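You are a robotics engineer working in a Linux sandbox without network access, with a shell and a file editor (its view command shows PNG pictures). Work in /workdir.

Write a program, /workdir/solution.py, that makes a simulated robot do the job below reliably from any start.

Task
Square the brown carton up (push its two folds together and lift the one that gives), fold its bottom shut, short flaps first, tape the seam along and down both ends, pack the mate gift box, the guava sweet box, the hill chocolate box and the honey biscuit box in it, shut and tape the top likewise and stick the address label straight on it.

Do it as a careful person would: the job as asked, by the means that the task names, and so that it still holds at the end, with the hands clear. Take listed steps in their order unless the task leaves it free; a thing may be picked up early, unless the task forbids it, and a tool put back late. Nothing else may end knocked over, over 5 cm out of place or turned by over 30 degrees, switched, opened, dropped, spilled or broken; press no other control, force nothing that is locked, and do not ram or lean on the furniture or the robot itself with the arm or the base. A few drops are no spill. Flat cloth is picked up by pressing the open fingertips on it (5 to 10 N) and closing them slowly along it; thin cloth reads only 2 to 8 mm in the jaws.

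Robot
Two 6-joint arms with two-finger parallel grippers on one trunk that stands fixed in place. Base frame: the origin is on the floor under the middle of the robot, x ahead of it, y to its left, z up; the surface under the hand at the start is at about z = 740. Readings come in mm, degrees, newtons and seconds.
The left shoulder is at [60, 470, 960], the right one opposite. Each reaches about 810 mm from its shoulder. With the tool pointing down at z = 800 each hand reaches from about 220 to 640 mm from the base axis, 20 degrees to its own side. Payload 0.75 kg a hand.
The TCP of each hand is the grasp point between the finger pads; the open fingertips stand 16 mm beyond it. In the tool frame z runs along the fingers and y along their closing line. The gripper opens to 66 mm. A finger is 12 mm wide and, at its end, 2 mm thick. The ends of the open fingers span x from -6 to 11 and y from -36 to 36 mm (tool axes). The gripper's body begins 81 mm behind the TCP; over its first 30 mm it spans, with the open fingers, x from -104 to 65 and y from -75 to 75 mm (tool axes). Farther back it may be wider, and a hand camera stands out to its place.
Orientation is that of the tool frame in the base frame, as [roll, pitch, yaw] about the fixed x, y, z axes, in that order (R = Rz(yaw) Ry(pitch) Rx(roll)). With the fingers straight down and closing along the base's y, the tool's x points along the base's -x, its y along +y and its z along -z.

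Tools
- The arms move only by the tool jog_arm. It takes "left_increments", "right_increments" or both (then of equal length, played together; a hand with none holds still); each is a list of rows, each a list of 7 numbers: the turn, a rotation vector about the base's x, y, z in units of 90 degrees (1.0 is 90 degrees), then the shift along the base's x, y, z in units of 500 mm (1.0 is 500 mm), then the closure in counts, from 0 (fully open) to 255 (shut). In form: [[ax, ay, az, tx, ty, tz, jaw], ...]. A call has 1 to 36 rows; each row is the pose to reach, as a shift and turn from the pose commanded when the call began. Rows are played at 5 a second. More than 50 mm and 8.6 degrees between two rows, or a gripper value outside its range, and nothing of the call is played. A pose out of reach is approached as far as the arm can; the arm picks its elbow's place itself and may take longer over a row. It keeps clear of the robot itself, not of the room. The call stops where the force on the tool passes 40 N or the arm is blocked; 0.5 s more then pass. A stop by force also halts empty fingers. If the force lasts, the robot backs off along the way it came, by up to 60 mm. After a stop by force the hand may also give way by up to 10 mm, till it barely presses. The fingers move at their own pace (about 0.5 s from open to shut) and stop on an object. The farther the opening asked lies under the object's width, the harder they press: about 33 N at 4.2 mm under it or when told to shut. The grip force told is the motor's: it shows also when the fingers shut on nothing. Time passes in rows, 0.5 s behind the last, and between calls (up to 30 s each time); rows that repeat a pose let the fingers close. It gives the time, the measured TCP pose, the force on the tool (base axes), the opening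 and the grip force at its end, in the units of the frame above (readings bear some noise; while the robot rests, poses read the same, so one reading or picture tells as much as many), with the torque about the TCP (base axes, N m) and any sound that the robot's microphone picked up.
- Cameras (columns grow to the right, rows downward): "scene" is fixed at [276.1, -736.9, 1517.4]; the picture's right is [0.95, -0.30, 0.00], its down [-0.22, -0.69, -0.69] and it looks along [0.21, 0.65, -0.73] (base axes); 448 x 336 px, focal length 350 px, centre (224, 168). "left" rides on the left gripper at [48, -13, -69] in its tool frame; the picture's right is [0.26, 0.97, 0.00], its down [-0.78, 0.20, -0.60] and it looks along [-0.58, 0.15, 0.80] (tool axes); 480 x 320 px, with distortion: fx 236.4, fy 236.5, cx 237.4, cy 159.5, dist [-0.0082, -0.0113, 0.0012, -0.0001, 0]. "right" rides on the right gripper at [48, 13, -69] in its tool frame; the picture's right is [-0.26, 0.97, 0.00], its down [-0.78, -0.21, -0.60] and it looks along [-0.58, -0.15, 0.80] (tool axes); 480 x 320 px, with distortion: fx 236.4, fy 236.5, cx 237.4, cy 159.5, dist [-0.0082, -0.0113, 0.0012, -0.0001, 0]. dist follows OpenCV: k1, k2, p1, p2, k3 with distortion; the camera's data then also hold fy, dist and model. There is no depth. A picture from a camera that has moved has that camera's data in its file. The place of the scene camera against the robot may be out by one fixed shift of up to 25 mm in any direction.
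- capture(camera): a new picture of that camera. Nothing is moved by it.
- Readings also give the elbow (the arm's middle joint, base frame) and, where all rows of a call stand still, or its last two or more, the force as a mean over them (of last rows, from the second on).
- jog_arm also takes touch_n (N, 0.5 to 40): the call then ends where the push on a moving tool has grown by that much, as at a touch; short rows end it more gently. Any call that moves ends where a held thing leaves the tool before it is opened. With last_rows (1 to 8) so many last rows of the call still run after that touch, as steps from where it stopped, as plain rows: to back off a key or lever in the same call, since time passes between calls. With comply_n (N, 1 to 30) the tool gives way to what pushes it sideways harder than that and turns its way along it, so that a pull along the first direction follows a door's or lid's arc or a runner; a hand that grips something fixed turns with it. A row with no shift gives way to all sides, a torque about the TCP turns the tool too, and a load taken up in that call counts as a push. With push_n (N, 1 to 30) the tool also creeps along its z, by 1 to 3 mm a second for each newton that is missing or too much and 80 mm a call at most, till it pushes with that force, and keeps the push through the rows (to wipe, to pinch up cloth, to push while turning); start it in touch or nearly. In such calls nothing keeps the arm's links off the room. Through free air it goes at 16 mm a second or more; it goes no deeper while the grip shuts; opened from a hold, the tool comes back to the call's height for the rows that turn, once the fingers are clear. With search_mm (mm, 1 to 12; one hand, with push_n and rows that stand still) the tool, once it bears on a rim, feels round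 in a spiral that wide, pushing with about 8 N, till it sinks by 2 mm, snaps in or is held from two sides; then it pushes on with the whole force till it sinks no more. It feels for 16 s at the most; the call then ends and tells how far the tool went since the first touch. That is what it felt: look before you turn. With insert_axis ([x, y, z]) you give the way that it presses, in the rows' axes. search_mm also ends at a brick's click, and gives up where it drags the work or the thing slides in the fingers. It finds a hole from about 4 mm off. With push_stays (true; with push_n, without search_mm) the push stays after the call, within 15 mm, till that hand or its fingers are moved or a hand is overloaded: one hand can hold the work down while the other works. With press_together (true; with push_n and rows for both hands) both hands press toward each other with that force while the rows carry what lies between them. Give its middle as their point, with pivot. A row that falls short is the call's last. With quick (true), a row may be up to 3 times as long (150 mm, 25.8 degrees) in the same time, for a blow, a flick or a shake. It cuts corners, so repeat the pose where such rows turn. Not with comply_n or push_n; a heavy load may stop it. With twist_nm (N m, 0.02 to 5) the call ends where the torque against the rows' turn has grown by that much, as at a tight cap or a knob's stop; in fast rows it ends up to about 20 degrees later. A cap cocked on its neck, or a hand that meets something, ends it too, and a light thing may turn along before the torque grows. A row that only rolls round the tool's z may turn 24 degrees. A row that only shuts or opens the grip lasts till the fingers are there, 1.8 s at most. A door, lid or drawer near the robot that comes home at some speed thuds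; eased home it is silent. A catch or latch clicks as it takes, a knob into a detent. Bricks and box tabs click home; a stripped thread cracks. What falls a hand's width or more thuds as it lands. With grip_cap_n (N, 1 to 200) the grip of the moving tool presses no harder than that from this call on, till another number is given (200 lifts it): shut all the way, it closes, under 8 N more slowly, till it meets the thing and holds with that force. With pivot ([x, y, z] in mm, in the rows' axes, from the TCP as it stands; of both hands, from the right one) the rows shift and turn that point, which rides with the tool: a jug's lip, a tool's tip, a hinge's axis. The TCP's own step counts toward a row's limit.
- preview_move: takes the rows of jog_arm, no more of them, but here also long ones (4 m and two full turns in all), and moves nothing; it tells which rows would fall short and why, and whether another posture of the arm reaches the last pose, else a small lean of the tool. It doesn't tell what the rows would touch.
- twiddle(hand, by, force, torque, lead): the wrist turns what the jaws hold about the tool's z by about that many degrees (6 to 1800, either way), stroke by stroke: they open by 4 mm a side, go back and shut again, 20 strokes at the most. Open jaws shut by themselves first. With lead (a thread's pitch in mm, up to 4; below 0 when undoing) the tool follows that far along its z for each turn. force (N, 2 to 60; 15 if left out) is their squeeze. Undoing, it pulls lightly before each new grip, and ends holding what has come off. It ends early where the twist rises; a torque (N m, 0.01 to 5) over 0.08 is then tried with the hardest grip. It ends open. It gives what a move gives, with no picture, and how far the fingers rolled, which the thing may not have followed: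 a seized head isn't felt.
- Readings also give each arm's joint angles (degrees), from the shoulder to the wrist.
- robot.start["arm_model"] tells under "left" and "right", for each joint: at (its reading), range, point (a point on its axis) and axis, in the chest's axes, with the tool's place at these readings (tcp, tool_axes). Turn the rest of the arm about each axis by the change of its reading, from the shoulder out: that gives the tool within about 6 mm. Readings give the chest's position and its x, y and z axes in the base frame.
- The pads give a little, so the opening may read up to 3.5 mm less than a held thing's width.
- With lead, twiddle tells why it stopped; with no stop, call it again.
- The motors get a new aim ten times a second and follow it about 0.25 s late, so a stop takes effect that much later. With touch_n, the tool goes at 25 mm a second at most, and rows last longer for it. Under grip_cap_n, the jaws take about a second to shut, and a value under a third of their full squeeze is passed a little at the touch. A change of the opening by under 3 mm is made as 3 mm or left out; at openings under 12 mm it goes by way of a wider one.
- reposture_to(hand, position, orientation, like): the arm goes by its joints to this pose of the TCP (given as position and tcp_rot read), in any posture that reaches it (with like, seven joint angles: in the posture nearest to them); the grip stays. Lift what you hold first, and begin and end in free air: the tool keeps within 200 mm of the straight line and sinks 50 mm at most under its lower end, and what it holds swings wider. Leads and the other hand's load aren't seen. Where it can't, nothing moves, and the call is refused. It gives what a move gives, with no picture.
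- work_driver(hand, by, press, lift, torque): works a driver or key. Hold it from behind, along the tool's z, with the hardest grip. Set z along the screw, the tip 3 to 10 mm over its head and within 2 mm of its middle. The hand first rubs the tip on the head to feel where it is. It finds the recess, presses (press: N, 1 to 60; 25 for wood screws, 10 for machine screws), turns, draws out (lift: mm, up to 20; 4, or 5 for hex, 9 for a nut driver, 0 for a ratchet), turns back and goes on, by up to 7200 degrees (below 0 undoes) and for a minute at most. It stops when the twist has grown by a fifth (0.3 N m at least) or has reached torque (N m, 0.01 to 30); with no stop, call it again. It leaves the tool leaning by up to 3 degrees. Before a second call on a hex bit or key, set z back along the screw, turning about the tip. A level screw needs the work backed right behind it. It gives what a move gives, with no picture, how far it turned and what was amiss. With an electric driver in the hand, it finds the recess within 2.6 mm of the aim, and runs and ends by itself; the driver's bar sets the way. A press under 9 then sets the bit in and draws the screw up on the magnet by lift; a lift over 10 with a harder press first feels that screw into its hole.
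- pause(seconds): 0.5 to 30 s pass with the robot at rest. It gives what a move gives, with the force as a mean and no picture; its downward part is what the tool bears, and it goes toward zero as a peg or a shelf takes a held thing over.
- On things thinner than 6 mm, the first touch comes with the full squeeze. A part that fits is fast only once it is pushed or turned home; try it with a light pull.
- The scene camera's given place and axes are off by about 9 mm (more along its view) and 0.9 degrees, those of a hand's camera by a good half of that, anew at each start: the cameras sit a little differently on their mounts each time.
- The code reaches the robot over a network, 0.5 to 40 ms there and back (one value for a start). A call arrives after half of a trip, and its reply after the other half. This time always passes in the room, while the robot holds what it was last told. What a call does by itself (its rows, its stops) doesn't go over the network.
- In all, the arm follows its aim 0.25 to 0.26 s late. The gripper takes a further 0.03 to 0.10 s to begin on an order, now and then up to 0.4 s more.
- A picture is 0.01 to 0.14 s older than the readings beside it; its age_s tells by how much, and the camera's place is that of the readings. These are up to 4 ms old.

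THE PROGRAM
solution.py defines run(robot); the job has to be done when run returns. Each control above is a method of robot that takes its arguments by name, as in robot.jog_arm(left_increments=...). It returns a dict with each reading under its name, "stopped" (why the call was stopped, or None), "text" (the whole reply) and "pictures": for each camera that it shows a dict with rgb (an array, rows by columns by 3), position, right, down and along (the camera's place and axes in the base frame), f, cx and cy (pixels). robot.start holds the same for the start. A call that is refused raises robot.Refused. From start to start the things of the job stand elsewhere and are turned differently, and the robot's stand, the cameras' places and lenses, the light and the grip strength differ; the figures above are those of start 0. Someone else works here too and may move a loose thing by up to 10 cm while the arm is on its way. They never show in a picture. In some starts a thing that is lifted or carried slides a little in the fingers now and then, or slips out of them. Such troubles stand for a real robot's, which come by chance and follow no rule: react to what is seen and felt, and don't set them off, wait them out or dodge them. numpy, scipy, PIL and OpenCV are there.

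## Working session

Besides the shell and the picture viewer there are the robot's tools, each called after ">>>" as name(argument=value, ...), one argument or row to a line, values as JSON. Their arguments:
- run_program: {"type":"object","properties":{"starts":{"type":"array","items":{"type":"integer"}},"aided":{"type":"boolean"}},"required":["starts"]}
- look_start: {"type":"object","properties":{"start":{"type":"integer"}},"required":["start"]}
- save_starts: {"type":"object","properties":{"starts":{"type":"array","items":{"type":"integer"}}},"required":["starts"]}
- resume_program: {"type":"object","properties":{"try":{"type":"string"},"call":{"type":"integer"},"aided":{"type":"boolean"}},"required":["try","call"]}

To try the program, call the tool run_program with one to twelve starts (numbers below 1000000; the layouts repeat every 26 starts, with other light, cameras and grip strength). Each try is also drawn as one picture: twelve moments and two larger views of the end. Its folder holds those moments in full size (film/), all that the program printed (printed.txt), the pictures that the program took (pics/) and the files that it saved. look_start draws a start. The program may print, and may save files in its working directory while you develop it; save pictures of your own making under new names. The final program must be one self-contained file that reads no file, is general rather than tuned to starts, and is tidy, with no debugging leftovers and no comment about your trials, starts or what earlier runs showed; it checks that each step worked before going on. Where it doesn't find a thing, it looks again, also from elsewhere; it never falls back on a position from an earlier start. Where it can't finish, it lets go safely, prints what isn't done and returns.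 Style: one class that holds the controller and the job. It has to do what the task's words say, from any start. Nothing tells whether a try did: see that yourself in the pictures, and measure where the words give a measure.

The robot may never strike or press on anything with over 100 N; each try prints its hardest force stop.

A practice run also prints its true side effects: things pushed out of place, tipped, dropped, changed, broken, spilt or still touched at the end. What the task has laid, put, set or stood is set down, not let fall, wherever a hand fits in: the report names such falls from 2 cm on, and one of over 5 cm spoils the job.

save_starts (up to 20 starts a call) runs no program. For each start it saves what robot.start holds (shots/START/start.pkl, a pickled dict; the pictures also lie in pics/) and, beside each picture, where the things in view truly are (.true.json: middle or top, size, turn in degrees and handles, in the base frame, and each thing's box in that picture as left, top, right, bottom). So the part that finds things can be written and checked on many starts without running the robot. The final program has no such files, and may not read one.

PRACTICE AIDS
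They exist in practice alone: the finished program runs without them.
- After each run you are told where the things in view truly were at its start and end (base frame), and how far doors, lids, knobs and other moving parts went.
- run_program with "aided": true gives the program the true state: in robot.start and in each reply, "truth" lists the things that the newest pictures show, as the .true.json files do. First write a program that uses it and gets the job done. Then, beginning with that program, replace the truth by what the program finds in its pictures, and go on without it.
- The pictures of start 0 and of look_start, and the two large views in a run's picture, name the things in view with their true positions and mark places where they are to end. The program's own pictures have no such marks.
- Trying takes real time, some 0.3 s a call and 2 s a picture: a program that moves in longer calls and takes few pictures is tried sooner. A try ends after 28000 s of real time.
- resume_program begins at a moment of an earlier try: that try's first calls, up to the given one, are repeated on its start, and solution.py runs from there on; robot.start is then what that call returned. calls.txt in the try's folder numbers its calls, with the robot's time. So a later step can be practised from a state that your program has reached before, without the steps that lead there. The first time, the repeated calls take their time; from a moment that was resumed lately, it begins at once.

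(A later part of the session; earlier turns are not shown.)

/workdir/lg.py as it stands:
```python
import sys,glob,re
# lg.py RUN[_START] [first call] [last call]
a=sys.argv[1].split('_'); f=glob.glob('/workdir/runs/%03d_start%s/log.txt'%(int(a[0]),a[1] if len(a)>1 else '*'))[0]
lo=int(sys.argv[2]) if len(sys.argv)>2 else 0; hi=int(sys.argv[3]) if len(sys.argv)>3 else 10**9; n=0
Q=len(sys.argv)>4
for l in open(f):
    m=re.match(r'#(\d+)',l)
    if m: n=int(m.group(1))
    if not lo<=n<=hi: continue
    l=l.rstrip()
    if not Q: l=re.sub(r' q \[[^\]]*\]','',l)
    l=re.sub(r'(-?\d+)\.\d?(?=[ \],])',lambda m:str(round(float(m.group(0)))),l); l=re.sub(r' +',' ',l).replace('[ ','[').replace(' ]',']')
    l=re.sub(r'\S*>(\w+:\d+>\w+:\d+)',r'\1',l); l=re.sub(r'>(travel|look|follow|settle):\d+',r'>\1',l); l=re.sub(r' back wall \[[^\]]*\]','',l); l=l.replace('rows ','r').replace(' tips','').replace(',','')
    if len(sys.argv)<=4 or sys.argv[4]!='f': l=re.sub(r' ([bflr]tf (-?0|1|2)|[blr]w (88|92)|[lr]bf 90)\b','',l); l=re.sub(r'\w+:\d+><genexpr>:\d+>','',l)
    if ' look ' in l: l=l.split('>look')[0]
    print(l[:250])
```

```bash
cd /workdir; ls; wc -l src/*.py; cat tq.sh; cat devrun.py
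```

```text
__pycache__
build.sh
calib.py
calib2.py
calib3.py
calres.pkl
calres2.pkl
cam.py
clr.py
colst.py
colst2.py
crop.py
dev.py
devrun.py
dry.py
ed.py
fric.py
fric2.py
fric3.py
gf.py
gm.py
grip_view.py
job.py
job_098.py
job_101.py
kin.py
lg.py
mall.sh
mock.py
mont.py
off.py
ovl.py
ow.sh
pics
runs
sag.py
sag2.py
shots
solution.py
sq.sh
src
src_088
src_094
src_098
src_101
start0
stiff.py
stiff2.py
t1.py
t2.py
t_cal.py
t_gun.py
t_gun2.py
tp.sh
tq.sh
tr.py
view
vis.py
vv.py
vw.py
  301 src/a_head.py
  244 src/b_move.py
  160 src/c_see.py
  306 src/d_start.py
  232 src/e_open.py
  105 src/f_flaps.py
  257 src/g_tape.py
   85 src/h_pack.py
   70 src/i_label.py
   38 src/z_tail.py
 1798 total
# tq.sh RUN first last : short taping log
python3 lg.py $1 $2 $3 | grep -v "see_boxes\|^ M \| look " | sed -E 's/ ?T( front \[[^]]*\] -?[0-9]+ 90)?//; s/ t[0-9]+ / /; s/<lambda>:[0-9]+>//; s/>roll:[0-9]+//; s/ w 2[1-3](\.[0-9])?//; s/ read .*//; s/ sd \[[^]]*\]//; s/ r[0-9]+ \|/ |/; s/stopped in row/stop/; s/ [lr][bt]f (89|90)//g' | awk '/^#/{if(l)print l; l=substr($0,1,130); next}{l=l" ;"$0}END{print l}' | cut -c1-${4:-230}
"""development wrapper: logging, checkpoints, resume"""
import sys,os,time,pickle,glob,traceback,re
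sys.path.insert(0,'/workdir')
import numpy as np, cv2
import job
from job import *
np.set_printoptions(precision=1,suppress=True,linewidth=220)
LOG=open('log.txt','w'); REC=open('rec.pkl','wb')
def log(*a): print(*a,file=LOG,flush=True)
def say(*a): print(*a); log(*a)
class Link:
    more=None
    def __init__(s,robot,n=0): s.r=robot; s.start=robot.start; s.Refused=robot.Refused; s.n=n; s.truth={}; s.wall={}; s.fresh={}; s.note(robot.start)
    def note(s,r):
        s.fresh={t['name']:t for t in r.get('truth') or []}; s.truth.update(s.fresh)
    def __getattr__(s,name):
        def call(**kw):
            t=time.time(); r=getattr(s.r,name)(**kw); s.n+=1; s.wall[name]=s.wall.get(name,0)+time.time()-t; s.note(r); return r
        return call
    def brief(s):
        f=s.fresh; out=[]
        for k in ('brown carton','brown carton back wall'):
            if k in f: out.append('%s %s %s %s'%(k[13:] or 'front',f[k]['centre'],f[k].get('yaw',''),f[k].get('tilt','')))
        out+=['%s %.0f'%(''.join(w[0] for w in n.split()[2:]),t['now']) for n,t in sorted(f.items()) if 'now' in t]
        if s.more: out+=['%s %s %s %s'%(k.split()[0],f[k]['centre'],f[k].get('yaw',''),f[k].get('tilt','')) for k in f if re.search(s.more,k)]
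        return ' '.join(out)
def where():
    return '>'.join('%s:%d'%(f.name,f.lineno) for f in traceback.extract_stack() if f.filename.endswith('job.py') and f.name not in('go','move','grip','send','run'))[-60:]
class Dev(CartonJob):
    watch=()
    def send(self,rows,**o):
        r=super().send(rows,**o); w=where()
        extra=[l for l in self.now['text'].split('\n') if not l.startswith(('left_','right_','chest','time_s','left joints','right joints','stops so far','truth'))]
        log('#%d t%.0f %s rows %d'%(self.robot.n,self.now['time_s'],w,max(map(len,rows.values()))),*['| %s tips %s lag %s F %s w %.1f q %s'%(h[0],self.tips(h),self.lag(h),self.force(h),self.read(h)[2],self.joints(h).round().astype(int)) for h in rows],[e[:150] for e in extra] or '')
        if any(re.search(k,w) for k in self.watch): self.peek()
        elif self.robot.fresh and not w.startswith(('survey','make_room')): log('      T',self.robot.brief(),self.gunlog())
        for h in rows: pickle.dump((h,self.robot.n,self.command[h],self.joints(h),self.now[h+'_force'],self.now[h+'_moment'],r),REC); REC.flush()
        return r
    def peek(self,cam='scene'):
        P=self.robot.capture(camera=cam)['pictures'][cam]; cv2.imwrite('p%03d.png'%self.robot.n,P['rgb'][...,::-1]); log('      P%d'%self.robot.n,self.robot.brief(),self.gunlog())
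    def gunlog(self):
        T=self.robot.truth; g=self.robot.fresh.get('red tape gun')
        if not g or not len(self.load[RIGHT]) or self.gun_home is None or self.carton is None: return ''
        F=self.pose(RIGHT)[1]@GUN_SAG.T; o=self.pose(RIGHT)[0]-F@GUN_GRIP; gy=F[:,1]; gc=vec(*g['centre'])
        for _ in range(4): gx=unit(gc-vec(*g['handles'][0])-17*gy); gy=unit(gy-gx*(gx@gy))
        b=heading(self.carton.place[2]+wrap(T['brown carton']['yaw']+90-self.carton.place[2],180)); a=np.cross(Z,b); c=(vec(*T['brown carton']['centre'])+vec(*T['brown carton back wall']['centre']))/2; c[2]=self.carton.rim+2
        B=np.array([a,b,Z]); tilt=lambda x:yaw_of((-x@a,-x[2]))
        return 'roller %s tilt %.0f skew %s read %s %.0f'%(B@(gc+141.5*gx-50.5*gy-c),tilt(gx),57.3*(B@np.cross(gx,gy))[::2],B@(o+F@ROLLER-c),tilt(F[:,0]))
    def taped(self,view,a,b):
        r=super().taped(view,a,b); log('   taped %.2f'%r,view.n); return r
    def sight_gun(self,f):
        super().sight_gun(f); log('   sighted: aim aside %.0f'%self.gun_aside)
    def roll(self,*a,**k):
        r=super().roll(*a,**k)
        if self.gunwatch or 'red tape gun' not in self.robot.fresh: self.peek('right')
        log('      M %.2f w %.1f ff %.0f'%(vec(*self.now['right_moment'])@self.frame()[2],self.read(RIGHT)[2],self.now['right_finger_force'])); return r
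    gunwatch=False
    def tape(self,tab):
        try: super().tape(tab)
        finally:
            if not len(self.load[RIGHT]):
                m,a,b=self.frame(); self.travel({RIGHT:[watching(RIGHT,m-215*a-190*b+130*Z,m-90*a-20*Z)]}); self.peek('right'); os.rename('p%03d.png'%self.robot.n,'far%d.png'%tab); self.travel({RIGHT:[self.resting(RIGHT)]})
    def view_of(self,hand,shot,joints,pose):
        pickle.dump(dict(hand=hand,shot=shot,joints=joints,pose=pose,truth=self.robot.fresh,fault=self.fault,tint=dict(self.table_tint)),open('v%03d.pkl'%self.robot.n,'wb'))
        v=super().view_of(hand,shot,joints,pose); v.n=self.robot.n; log('#%d look'%v.n,hand,where(),self.robot.brief()); return v
    def fit(self,views,model,guess,*a,**k):
        r=super().fit(views,model,guess,*a,**k); log('   fit',where(),vec(*guess),'->',r[0],'sd',r[1],'agree %.2f'%r[2])
        for v in views:
            if not hasattr(v,'im'): v.im=cv2.resize(np.uint8(v.rgb[...,::-1]),None,fx=1.5,fy=1.5)
            if len(views)>2 and (len(guess)<7 and k.get('calibrate') or len(guess)==4): continue
            for c,F in model(r[0]): cv2.polylines(v.im,[np.int32(np.clip(q*1.5+.25,-3000,3000)*8) for q in self.project(v,F)],True,(255,255,0) if r[2]>.6 else (255,0,255),1,cv2.LINE_AA,3)
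            cv2.imwrite('f%03d.png'%v.n,v.im)
        return r
def startno(): return int(os.getcwd().split('start')[-1])
def main(robot,src=None,first=0,last=99,watch=(),cls=Dev,extra=None,skip=()):
    """src: run whose checkpoint before step `first` is taken up"""
    link=Link(robot); j=cls(link); j.watch=watch
    if src is not None:
        n,state=pickle.load(open(glob.glob('/workdir/runs/%03d_start%d/ck%02d.pkl'%(src,startno(),first))[0],'rb')); j.__dict__.update(state); link.n=n; j.watch=watch
        if len(j.gun)==3: j.gun=np.r_[j.gun,1]; j.obstacles['stand']=block((0,0,0),0,(376,1230,833))
    t0=time.time(); steps=j.steps()
    def check(k):
        pickle.dump((link.n,{a:b for a,b in j.__dict__.items() if a!='robot'}|{'now':{a:b for a,b in j.now.items() if a not in('pictures','truth')}}),open('ck%02d.pkl'%k,'wb'))
    try:
        for k in range(first,min(last+1,len(steps))):
            if k in skip: continue
            check(k); link.more={1:'box',2:'box',8:'box',12:'address'}.get(k); say('== step %d %s: call %d, sim %.0f, wall %.0f'%(k,steps[k][0],link.n,j.now['time_s'],time.time()-t0)); steps[k][1]()
        check(k+1); say('== end: call %d, sim %.0f, wall %.0f'%(link.n,j.now['time_s'],time.time()-t0),{a:round(b) for a,b in link.wall.items()})
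        if extra: extra(j)
    except Exception as e:
        say('FAILED at call',link.n,traceback.format_exc()[-700:]); j.peek()
    return j
def middle(robot,src,step,n,cls=Dev,watch=()):
    """state of checkpoint `step`, but the arms as they are now"""
    link=Link(robot,n); j=cls(link)
    state=pickle.load(open(glob.glob('/workdir/runs/%03d_start%d/ck%02d.pkl'%(src,startno(),step))[0],'rb'))[1]
    j.__dict__.update({k:v for k,v in state.items() if k not in('now','goal','lead','aim','command','drift','owed','unsure','load')}); j.watch=watch
    if len(j.gun)==3: j.gun=np.r_[j.gun,1]; j.obstacles['stand']=block((0,0,0),0,(376,1230,833))
    for h in HANDS: j.take_up(h,j.command[h])
    j.unsure=set(HANDS)
    return j
def guarded(j,f):
    try: f(); say('== done: call',j.robot.n)
    except Exception: say('FAILED at call',j.robot.n,traceback.format_exc()[-700:]); j.peek()
```

```bash
cd /workdir; cat src/a_head.py src/b_move.py
```

```text
"""Makes up, packs, tapes and labels a carton with two arms.

Lengths are in mm and angles in degrees. A pose is (TCP position, tool axes, opening).
The carton's own axes are `along` its seam, toward the robot, and `across` it, toward the left.
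"""
import contextlib
import itertools
import re
from types import SimpleNamespace

import cv2
import numpy as np
from scipy.spatial.transform import Rotation

X, Y, Z = np.eye(3)
HANDS = LEFT, RIGHT = 'left', 'right'
SIDE = {LEFT: -1, RIGHT: 1}

# The robot.
SHOULDER = {LEFT: np.array([60.0, 470, 960]), RIGHT: np.array([60.0, -470, 960])}
UPPER_ARM, ELBOW_CRANK, FOREARM, WRIST, REACH = 305.9, 11.31, 300.0, 199.7, 590.0
JOINT_LOW = np.array([-175, -104, 33, -175, -105, -175])
JOINT_HIGH = np.array([175, 70, 178, 175, 126, 175])
OPEN, FINGERTIP = 66.0, 16.0
STICTION = np.array([.2, .15, .4, .12, .12, .2])
GIVE = np.array([.7, .43, .27, .7, .4, 2.4])  # degrees per N m
# Spread of an arm's faults: joint zeros, place of the arm, place and turn of its camera.
FAULT_SPREAD = np.array([1, .4, .4, 3, 1.5, 3, 3, 3, 3, 3.5, 3.5, 3.5, .5, .5, .5])
EDGE_NOISE, CELL = 2.0, 4

# The things.
TABLE, TABLE_EDGE = 740.0, 225.0
HALF_LENGTH, HALF_WIDTH, WALL, FLAP = 122.0, 87.0, 101.0, 86.0
BOXES = {'mate gift box': ('green', (105, 55, 40)), 'guava sweet box': ('red', (90, 54, 34)),
         'hill chocolate box': ('purple', (100, 48, 26)), 'honey biscuit box': ('yellow', (85, 55, 40))}
BOX_POINTS = np.array([(a, b, 0) for a in np.linspace(-.5, .5, 5) for b in (-.5, 0, .5)])
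LABEL, LABEL_HEIGHT = (114, 76), 75
HANDLE, BUTT, HUB, ROLLER = np.array([(-52, -17, 0), (-106, -17, 0), (37, 10.5, 0), (141.5, -50.5, 0)])
# Where the TCP holds the gun, and the tool's axes in the gun's once it has sagged in the jaws.
GUN_GRIP, GUN_SAG = np.array([-56, -17, -2.0]), Rotation.from_euler('xy', (180, -51), degrees=True).as_matrix()
GUN_HULL = np.array([(x, y, z) for x, y in ((153, -58), (60, -48), (-153, -28), (-153, -6), (-5, 45), (37, 63), (80, 45)) for z in (-29, 29)])
# Where both arms reach the carton well, as (x, y, yaw of `across`).
BOTTOM_SPOT, TURN_SPOT, PACK_SPOT, TOP_SPOT = (372, -90, 67), (312, -85, 85), (360, -25, 85), (392, -90, 67)
# For each box: its place along the seam, the tool's lean toward the robot, and where along the box it is held.
STACKS = {'mate gift box': (-52, 30, 0), 'hill chocolate box': (-52, 30, 0),
          'guava sweet box': (60, -3, -18), 'honey biscuit box': (60, -3, -18)}
# Colours as log(red / green) and log(blue / green), less those of the table.
TINTS = [('table', 0, 0), ('table', .07, -.09), ('table', -.05, .07), ('grey', .17, .22), ('grey', .1, .36),
         ('green', -.27, -.2), ('red', 1.1, .27), ('red', .75, .27), ('purple', .48, .68),
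         ('yellow', .3, -.5), ('yellow', .5, -.7), ('card', .38, -.06), ('card', .53, -.2),
         ('orange', .8, -.15), ('orange', .8, -.55)]


def vec(*parts):
    return np.array(parts, float)


def norm(v):
    return float(np.linalg.norm(v))


def unit(v):
    return v / (norm(v) + 1e-12)


def wrap(angle, period=360):
    return (angle + period / 2) % period - period / 2


def sin(angle):
    return np.sin(np.radians(angle))


def cos(angle):
    return np.cos(np.radians(angle))


def heading(yaw):
    return vec(cos(yaw), sin(yaw), 0)


def yaw_of(v):
    return np.degrees(np.arctan2(v[1], v[0]))


def turn(rotation_vector):
    return cv2.Rodrigues(np.radians(rotation_vector))[0]


def turn_of(matrix):
    return Rotation.from_matrix(matrix).as_rotvec(degrees=True)


def axes(z, x):
    """Tool axes with the fingers along z and the camera's side toward x."""
    z = unit(z)
    y = unit(np.cross(z, x))
    return np.column_stack([np.cross(y, z), y, z])


def leaning(camera_side, *leans):
    """Axes of a tool that points down and leans by each (direction, angle)."""
    return axes(-Z - sum(way * sin(angle) / cos(angle) for way, angle in leans), camera_side)


def tips_at(point, tool, opening, side=0):
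    """The pose with the fingertips' middle (or, by `side`, one fingertip) at a point."""
    return point - tool @ vec(0, side * opening / 2, FINGERTIP), tool, opening


def shifted(pose, shift=0, opening=None):
    return pose[0] + shift, pose[1], pose[2] if opening is None else opening


def backed(pose, distance, opening=None):
    return shifted(pose, -distance * pose[1][:, 2], opening)


def raised(pose):
    return shifted(backed(pose, 25), 35 * Z)


def between(a, b, share):
    return a[0] + (b[0] - a[0]) * share, turn(turn_of(b[1] @ a[1].T) * share) @ a[1], b[2]


def steps(a, b, step, swing):
    return max(norm(b[0] - a[0]) / step, norm(turn_of(b[1] @ a[1].T)) / swing)


def watching(hand, eye, target, roll=0, opening=OPEN):
    """The pose from which a hand's camera sees a target just clear of the fingertips."""
    tool = axes(target - eye, (SHOULDER[hand] - eye) * (1, 1, 0) - 400 * Z) @ turn(Z * roll) @ turn(Y * 22)
    return eye - tool @ vec(48, 13 * SIDE[hand], -69), tool, opening


def forward(hand, q):
    """TCP, tool axes and elbow at these joint angles."""
    side = SIDE[hand]
    upper = turn(Z * side * q[0]) @ turn(Y * (q[1] + ELBOW_CRANK))
    lower = upper @ turn(Y * (q[2] - ELBOW_CRANK))
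    tool = lower @ turn(Z * side * q[3]) @ turn(Y * q[4]) @ turn(Z * side * q[5])
    elbow = SHOULDER[hand] + upper[:, 2] * UPPER_ARM
    return elbow + lower[:, 2] * FOREARM + tool[:, 2] * WRIST, tool, elbow


def inverse(hand, pose, flipped=False):
    """Joint angles for a pose; the arm is stretched toward one that is out of reach."""
    side = SIDE[hand]
    wrist = pose[0] - pose[1][:, 2] * WRIST - SHOULDER[hand]
    bend = np.degrees(np.arccos(np.clip((wrist @ wrist - UPPER_ARM ** 2 - FOREARM ** 2)
                                        / (2 * UPPER_ARM * FOREARM), -1, 1)))
    lean = yaw_of((wrist[2], norm(wrist[:2]))) - yaw_of((UPPER_ARM + FOREARM * cos(bend), FOREARM * sin(bend)))
    m = (turn(Z * yaw_of(wrist)) @ turn(Y * (lean + bend))).T @ pose[1]
    roll, pitch, spin = yaw_of(m[:, 2]), np.degrees(np.arccos(np.clip(m[2, 2], -1, 1))), yaw_of((-m[2, 0], m[2, 1]))
    if flipped:
        roll, pitch, spin = wrap(roll + 180), -pitch, wrap(spin + 180)
    return vec(side * yaw_of(wrist), lean - ELBOW_CRANK, bend + ELBOW_CRANK, side * roll, pitch, side * spin)


def nudged(hand, pose, q, change):
    """A pose after a small change of its joint angles `q`."""
    (a, a_tool, _), (b, b_tool, _) = forward(hand, q), forward(hand, q + change)
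    return pose[0] + b - a, b_tool @ a_tool.T @ pose[1], pose[2]


def sag(q):
    """How far the joints give under the arm's own weight."""
    return vec(0, sin(q[1] + ELBOW_CRANK) + .43 * sin(q[1] + q[2]), .62 * sin(q[1] + q[2]), 0, 0, 0)


def pressing(hand, pose, force):
    """The pose to aim at so that the soft joints put a force on the fingertips at a pose."""
    q = inverse(hand, pose)
    tips = np.array([backed(nudged(hand, pose, q, d), -FINGERTIP)[0] for d in np.eye(6)]) - backed(pose, -FINGERTIP)[0]
    return nudged(hand, pose, q, GIVE * np.degrees(tips @ force) / 1000)


def leeway(hand, pose, flipped=False):
    """Degrees between a pose and the nearest joint limit; below zero it is out of reach."""
    q = inverse(hand, pose, flipped)
    spare = REACH - norm(pose[0] - pose[1][:, 2] * WRIST - SHOULDER[hand])
    return min((q - JOINT_LOW).min(), (JOINT_HIGH - q).min(), spare / 2)


def hull(opening):
    """Points on the outside of the gripper, in tool axes."""
    points = [(x * (6 + .4 * min(d, 57)), y * (opening / 2 + 2 + .5 * min(d, 57)), d)
              for d in (0, 15, 30, 52, 75) for x in (-1, 1) for y in (-1, 1)]
    points += itertools.product((-22, 22), (-75, -38, 0, 38, 75), (92, 121))
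    points += itertools.product((-122, -85, -50), (-25, 25), (109, 156))
    points += itertools.product((42, 72), (-22, 22), (83, 110))
    points += itertools.product((-30, 30), (-30, 30), (160, 200, 240))
    return np.array(points) * (1, 1, -1) + Z * FINGERTIP


def block(foot, yaw, size):
    """An upright block as (middle, axes, half size)."""
    return vec(*foot) + Z * size[2] / 2, turn(Z * yaw), vec(*size) / 2


def clearance(points, blocks):
    """Least distance from points to blocks, negative inside."""
    return min((np.abs((points - middle) @ frame) - half).max(1).min() for middle, frame, half in blocks)


def quad(corner, a, b):
    return np.array([corner, corner + a, corner + a + b, corner + b])


def plate(middle, a, b):
    return quad(middle - a / 2 - b / 2, a, b)


def faces(middle, frame, half):
    """The top and the sides of a block."""
    a, b, c = (frame * half).T
    return np.array([plate(middle + c, 2 * a, 2 * b)] + [plate(middle + s * u, 2 * v, 2 * c)
                                                         for u, v in ((a, b), (b, a)) for s in (-1, 1)])


def flat_shape(x, y, yaw, gape=0):
    """The flat carton, by the middle of its left fold, the way to the right one, and how far its sheets gape."""
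    fold, u, w = vec(x, y, TABLE), heading(yaw), heading(yaw + 90)
    sheets = (2, 170, 267, 10.5, 0, 1), (170, 410, 275, 13, 1, 0), (2, 240, 274, 3, 0, 0), (240, 410, 267, 6, 0, 1)
    return np.array([quad(fold + u * a + Z * (z + up * gape) - w * width / 2, u * (b - a) + Z * rise * gape, w * width)
                     for a, b, width, z, up, rise in sheets])


def tube_shape(x, y, yaw, angle):
    """The opened carton on its side, given like the flat one, with the angle at its right foot."""
    u, w = heading(yaw), heading(yaw + 90)
    foot, floor, wall = vec(x, y, TABLE + 2), u * 2 * HALF_LENGTH, (u * cos(angle) + Z * sin(angle)) * 2 * HALF_WIDTH
    return np.array([plate(foot + floor / 2 + k * (wall + 2 * Z), floor, w * 275) for k in (0, 1)]
                    + [plate(foot + wall / 2 + k * floor + (4 * k - 2) * u, wall, w * 267) for k in (0, 1)])


def carton_shape(rim, x, y, yaw, shear, near, far, back, front):
    """The standing carton, with its flaps folded in by the four angles."""
    a, b, quads = heading(yaw + 90) * (HALF_LENGTH + 1.5), heading(yaw + shear) * (HALF_WIDTH + 1.5), []
    quads.append(plate(vec(x, y, TABLE), 2 * a, 2 * b))
    for out, side, top, angle in (a, b, rim - 4, near), (-a, b, rim - 4, far), (b, a, rim, back), (-b, a, rim, front):
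        inward = unit(np.cross(np.cross(out, side), side))
        quads.append(quad(vec(x, y, TABLE) + out - side, 2 * side, Z * (top - TABLE)))
        width = side - 3 * unit(side)
        quads.append(quad(vec(x, y, top) + out - width, 2 * width, FLAP * (Z * cos(angle) + inward * sin(angle))))
    return np.array(quads)


def on_gun(points, x, y, yaw, side):
    """Where points of the gun are when it lies on the table."""
    return points * vec(1, side, side) @ turn(Z * yaw).T + (x, y, TABLE + 29)


def gun_shape(x, y, yaw, side):
    """The red parts of the tape gun: its handle and the hub of the roll, which a plate covers on one side."""
    if side < 0:
        return on_gun(faces(vec(-101, -17, 0), np.eye(3), vec(52, 11, 15)), x, y, yaw, side)
    rim = [HUB + 36 * heading(a) + 27 * Z for a in range(0, 360, 20)]
    hub = [[HUB + 27 * Z, rim[k - 2], rim[k - 1], rim[k]] for k in range(0, 18, 2)]
    return on_gun(np.vstack([faces(vec(-93, -17, 0), np.eye(3), vec(60, 11, 15)), hub]), x, y, yaw, side)


def tape_shape(roller, frame):
    """The side of the gun's roll, and of the tape from there round the roller, that faces the carton."""
    bends = [HUB - ROLLER + 52 * heading(a) for a in (170, 220, 270)] + [11 * heading(a) for a in (265, 330)]
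    return np.array([quad(a - 23 * Z, b - a, 46 * Z) for a, b in zip(bends, bends[1:])]) @ frame.T + roller


def label_shape(x, y, z, yaw, droop):
    """The label by the middle of its held end; the farther from there, the more steeply it hangs."""
    pieces = [LABEL[0] / 4 * (heading(yaw) * cos(droop * share) - Z * sin(droop * share)) for share in (0, .6, .9, 1)]
    return np.array([plate(vec(x, y, z) + end - piece / 2, piece, LABEL[1] * heading(yaw + 90))
                     for piece, end in zip(pieces, np.cumsum(pieces, 0))])


def outline(quads, shape):
    """Points on the outline of quads in a picture, as (face, edge, share of it, outward normal)."""
    sides = np.roll(quads, -1, 1) - quads
    length = np.linalg.norm(sides, axis=2)
    counts = np.clip(length // 5, 1, 60).astype(int).ravel()
    face, edge = np.divmod(np.repeat(np.arange(len(counts)), counts), 4)
    share = np.concatenate([(np.arange(n) + .5) / n for n in counts])
    point = quads[face, edge] + share[:, None] * sides[face, edge]
    normal = sides[face, edge][:, ::-1] * (1, -1) / (length[face, edge, None] + 1e-9)

    def covered(p):
        offset = p[:, None, None] - quads
        cross = sides[..., 0] * offset[..., 1] - sides[..., 1] * offset[..., 0]
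        return ((cross > 0).all(2) | (cross < 0).all(2)).any(1)

    ahead, behind = covered(point + .4 * normal), covered(point - .4 * normal)
    keep = (ahead != behind) & (point > 5).all(1) & (point < vec(shape[1], shape[0]) - 6).all(1)
    return face[keep], edge[keep], share[keep], (normal * np.where(ahead, -1, 1)[:, None])[keep]


def sample(image, pixels):
    pixels = pixels.astype(np.float32)
    return cv2.remap(image, pixels[..., 0], pixels[..., 1], cv2.INTER_LINEAR)


class CartonJob:
    """The controller and the job. A step that cannot be done raises RuntimeError."""

    def __init__(self, robot):
        self.robot, self.now = robot, robot.start
        self.fault = {h: np.zeros(15) for h in HANDS}
        self.goal, self.lead, self.aim, self.command, self.drift = {}, {}, {}, {}, {}
        for hand in HANDS:
            self.take_up(hand, self.unsagged(hand))
        self.load = {h: np.zeros((0, 3)) for h in HANDS}
        self.table_tint = {h: vec(-.18, -.22) for h in HANDS}
        self.cells = np.stack(np.broadcast_arrays(*np.mgrid[140:800:CELL, -820:520:CELL], TABLE), -1)
        self.obstacles = {'table': block((400, 0, TABLE - 100), 0, (2000, 3000, 100)),
                          'stand': block((0, 0, 0), 0, (376, 1230, 833))}
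        self.floor = self.tabletop = self.keep_free = self.flat = self.tube = self.carton = self.gun_home = self.label = None
        self.gun = vec(450, -520, 0, 0)  # x, y, yaw, and 1 if its hub is up, -1 if down, 0 if it has yet to be found
        self.boxes, self.packed, self.heard, self.unsure, self.owed = {}, [], '', set(), {}
        self.ajar = self.gun_aside = 0

    # Moving

    def joints(self, hand):
        return np.delete(self.now[hand + '_joint angles'], 2)

    def read(self, hand):
        """The pose that the motors tell."""
        tool = Rotation.from_euler('xyz', self.now[hand + '_tcp_rot'], degrees=True).as_matrix()
        return vec(*self.now[hand + '_position']), tool, self.now[hand + '_grip_width']

    def unsagged(self, hand):
        """The command that would hold the hand where it is."""
        return nudged(hand, self.read(hand), self.joints(hand), -sag(self.joints(hand)))

    def flipped(self, hand):
        return self.joints(hand)[4] < 0

    def corrected(self, hand, pose, sign, flipped=None):
        """Turns a motor pose into the true one (sign 1), or a true one into the motors' (sign -1)."""
        fault = sign * self.fault[hand]
        q = inverse(hand, pose, self.flipped(hand) if flipped is None else flipped)
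        return shifted(nudged(hand, pose, q, fault[:6]), fault[6:9])

    def pose(self, hand):
        return self.corrected(hand, self.read(hand), 1)

    def tips(self, hand, side=0):
        position, tool, opening = self.pose(hand)
        return position + tool @ vec(0, side * opening / 2, FINGERTIP)

    def lag(self, hand):
        return self.goal[hand][0] - self.pose(hand)[0]

    def force(self, hand):
        return vec(*self.now.get(hand + '_mean force', self.now[hand + '_force']))

    def holds(self, hand, width, play=5):
        return abs(self.read(hand)[2] + 1 - width) < play

    def take_up(self, hand, command):
        """Starts afresh from the pose that the robot holds as its command."""
        q = inverse(hand, command, self.flipped(hand))
        self.command[hand], self.aim[hand] = command, nudged(hand, command, q, sag(q))
        self.goal[hand], self.drift[hand] = self.corrected(hand, self.aim[hand], 1), (q + sag(q), np.zeros(6))
        self.drop_lead(hand)

    def commanded(self, hand, aim):
        """The pose to command so that the joints, which sag and stick, come to a motor pose."""
        q, (last, drift) = inverse(hand, aim, self.flipped(hand)), self.drift[hand]
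        drift = np.clip(drift + (q - last) / .15, -1, 1)
        self.aim[hand], self.drift[hand] = aim, (q, drift)
        return nudged(hand, aim, q, (STICTION + vec(0, sag(q)[1] / 2, 0, 0, 0, 0)) * drift - sag(q))

    def send(self, rows, **options):
        """Plays rows of motor poses. Returns why it stopped: None, 'touch', 'slip' or 'jam'."""
        pace = 3 if 'quick' in options else 1
        queue = [{h: self.commanded(h, r[min(k, len(r) - 1)]) for h, r in rows.items()} for k in range(max(map(len, rows.values())))]
        while queue:
            part, done, queue, self.owed = [self.command], [], [self.owed | row for row in queue], {}
            for k, row in enumerate(queue):
                count = 1 + int(max(steps(part[-1][h], row[h], 49 * pace, 8.4 * pace) for h in row))
                part, done = part + [{h: between(part[-1][h], row[h], (n + 1) / count) for h in row} for n in range(count)], done + [k] * count
            increments = {h + '_increments': [np.r_[turn_of(r[h][1] @ part[0][h][1].T) / 90, (r[h][0] - part[0][h][0]) / 500,
                                                    np.clip(255 * (1 - r[h][2] / OPEN), 0, 255)].tolist()
                                              for r in part[1:37]] for h in queue[0]}
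            self.now = self.robot.jog_arm(**increments, **options)
            self.heard += ' '.join(re.findall('heard:.*', self.now['text']))
            short = re.search(r'out of reach.*?row (\d+).*short by ([\d.]+) mm', self.now['text'])
            why = self.now['stopped'] or short and float(short.group(2)) > 14 and short.group(0)
            if not why:
                k = int(short.group(1)) if short else 36
                self.command = self.command | part[:k + 1][-1]
                self.unsure.update(rows if short else ())
                queue = queue[done[k]:] if len(done) > k else []
                continue
            number = re.search(r'row (\d+)', why)
            k = int(np.clip(int(number.group(1)) if number else 1, 1, len(done)))
            self.owed = {h: queue[0].get(h, self.command[h]) for h in HANDS if h not in rows}
            self.command = self.command | part[k]
            for hand in HANDS:
                self.command[hand] = shifted(self.unsagged(hand), 0, self.command[hand][2])
                self.unsure.add(hand)
            if 'held thing' in why and not any(len(self.load[h]) for h in HANDS):
                queue = queue[done[k - 1] + 1:] or queue[-1:]
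                continue
            for hand in rows:
                self.take_up(hand, self.command[hand])
            return 'touch' if 'as was asked' in why else 'slip' if 'held thing' in why else 'jam'
        return None

    def move(self, ways, step=30, swing=7, hold=0, **options):
        """Takes the hands in straight lines, and together, through their lists of poses."""
        rows, last = {h: [] for h in ways}, dict(self.aim)
        for poses in zip(*ways.values()):
            aims = {h: self.corrected(h, (p[0] + self.lead[h][0], self.lead[h][1] @ p[1], p[2]), -1)
                    for h, p in zip(ways, poses)}
            count = max(1, int(np.ceil(max(steps(last[h], aims[h], step, swing) for h in ways))))
            for h in ways:
                rows[h] += [between(last[h], aims[h], (k + 1) / count) for k in range(count)]
            last = aims
        self.goal.update({h: way[-1] for h, way in ways.items()})
        return self.send({h: r + r[-1:] * hold for h, r in rows.items()}, **options)

    def go(self, hand, *poses, **options):
        return self.move({hand: poses}, **options)

    def grip(self, hands, opening, **options):
        self.goal.update({h: shifted(self.goal[h], 0, opening) for h in hands})
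        return self.send({h: [shifted(self.aim[h], 0, opening)] for h in hands}, **options)

    def correct_lead(self, hand, gain=1.0, limit=45):
        shift, twist = self.lead[hand]
        shift = shift + gain * self.lag(hand)
        miss = turn_of(self.goal[hand][1] @ self.pose(hand)[1].T)
        self.lead[hand] = unit(shift) * min(norm(shift), limit), turn(miss * (gain == 1)) @ twist

    def settle(self, hands, tolerance=2.5, tries=2):
        """Makes up for the soft joints until the hands stand at their goals."""
        for _ in range(tries):
            if max(norm(self.lag(h)) for h in hands) < tolerance:
                return
            for h in hands:
                self.correct_lead(h)
            self.move({h: [self.goal[h]] for h in hands})

    def follow(self, ways, gain=.6, limit=30):
        """Leads the hands through poses against a load, pose by pose. Returns whether they got through."""
        for poses in zip(*ways.values()):
            stop = self.move({h: [p] for h, p in zip(ways, poses)}, step=12)
            if stop == 'jam' or max(norm(self.force(h)) for h in ways) > limit:
                return False
            for h in ways:
                self.correct_lead(h, gain)
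        return True

    def feel_down(self, hands):
        """Lowers the hands in small steps till they no longer follow."""
        for _ in range(8):
            before = {h: self.tips(h)[2] for h in hands}
            self.move({h: [shifted(self.goal[h], -4 * Z)] for h in hands}, hold=1)
            hands = [h for h in hands if before[h] - self.tips(h)[2] > 1.5]
            if not hands:
                return

    def drop_lead(self, *hands):
        self.lead.update({h: (np.zeros(3), np.eye(3)) for h in hands})

    def body(self, hand, pose):
        """Points on the gripper, its load and the underside of the forearm."""
        forearm = np.linspace(pose[0] - pose[1][:, 2] * WRIST, forward(hand, inverse(hand, pose))[2], 5) - 30 * Z
        return np.vstack([np.vstack([hull(pose[2]), self.load[hand]]) @ pose[1].T + pose[0], forearm])

    def blocks(self, *without):
        return [b for name, b in self.obstacles.items() if name not in without]

    def route(self, hand, start, end, opening, blocks):
        """Joint angles along a free way between two sets of them, lifted as little as needed."""
        def lifted(q, angle):
            up = forward(hand, q - vec(0, angle, 0, 0, 0, 0))
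            pose = up[0] + (forward(hand, q)[1] - up[1])[:, 2] * WRIST, forward(hand, q)[1]
            return np.clip(inverse(hand, pose, q[4] < 0), JOINT_LOW, JOINT_HIGH)

        best = None
        for rise, fall in (0, 0), (10, 0), (0, 10), (10, 10), (20, 8), (8, 20), (20, 20), (32, 15), (15, 32), (35, 35):
            knots = [start] + [lifted(q, a) for q, a in ((start, rise), (end, fall)) if a] + [end]
            way = np.vstack([start] + [np.linspace(a, b, 2 + int(np.abs(b - a).max() / 3))[1:]
                                       for a, b in zip(knots, knots[1:])])
            poses = [(*forward(hand, q)[:2], opening) for q in way]
            gaps = np.array([clearance(self.body(hand, p), blocks) for p in poses])
            gone = np.cumsum([0] + [norm(a[0] - b[0]) for a, b in zip(poses, poses[1:])])
            spare = (gaps - np.minimum(22, np.minimum(gaps[0] + gone / 8, gaps[-1] + (gone[-1] - gone) / 8))).min()
            if best is None or spare > best[0] + 2:
                best = spare, way
            if spare > -4:
                break
        return best[1]

    def travel(self, ways, step=75, swing=16, hold=1):
        """Takes the hands quickly by their joints through lists of poses, round what is in the way."""
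        rows = {}
        for hand, way in ways.items():
            blocks, flipped = self.blocks(), self.flipped(hand)
            for other in set(HANDS) - set(ways):
                position, tool, _ = self.pose(other)
                blocks.append((position + tool @ vec(-20, 0, -140), tool, vec(95, 70, 70)))
            last, poses, q = self.aim[hand], [], inverse(hand, self.aim[hand], flipped)
            for pose in way:
                if leeway(hand, pose, flipped) < -8:
                    raise RuntimeError(f'the {hand} hand does not reach {pose[0].round()}')
                route = self.route(hand, q, inverse(hand, self.corrected(hand, pose, -1), flipped), pose[2], blocks)
                fine = [(*forward(hand, a + (b - a) * k / 3)[:2], pose[2]) for a, b in zip(route, route[1:]) for k in (1, 2, 3)]
                for this, following in zip(fine, fine[1:] + [None]):
                    if following is None or steps(last, following, step, swing) > 1:
                        poses.append(last := this)
                q = route[-1]
            rows[hand] = poses + poses[-1:] * hold
            self.goal[hand] = way[-1]
        self.drop_lead(*ways)
        stop = self.send(rows, quick=True)
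        if stop == 'jam':
            raise RuntimeError('an arm was stopped on its way')
        for hand in self.unsure & set(ways) if hold and not stop else ():
            (position, tool, opening), aim, read = self.command[hand], self.aim[hand], self.read(hand)
            self.command[hand] = position + read[0] - aim[0], read[1] @ aim[1].T @ tool, opening
            self.unsure.remove(hand)
        return stop

    def repose(self, hand, pose, flipped):
        """Goes to a pose in free air, with the wrist bent the other way if need be."""
        if flipped == self.flipped(hand):
            self.travel({hand: [pose]})
            return
        aim = shifted(self.corrected(hand, pose, -1, flipped), 0, self.aim[hand][2])
        self.now = self.robot.reposture_to(
            hand=hand, position=aim[0].tolist(), like=np.insert(inverse(hand, aim, flipped), 2, 0).tolist(),
            orientation=Rotation.from_matrix(aim[1]).as_euler('xyz', degrees=True).tolist())
        if self.now['stopped']:
            raise RuntimeError('an arm was stopped on its way')
        self.take_up(hand, aim)
        self.unsure.discard(hand)
        self.owed.pop(hand, None)

    def resting(self, hand):
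        return watching(hand, vec(300, -SIDE[hand] * 330 - 70, 1180), vec(345, -90, 845))
```

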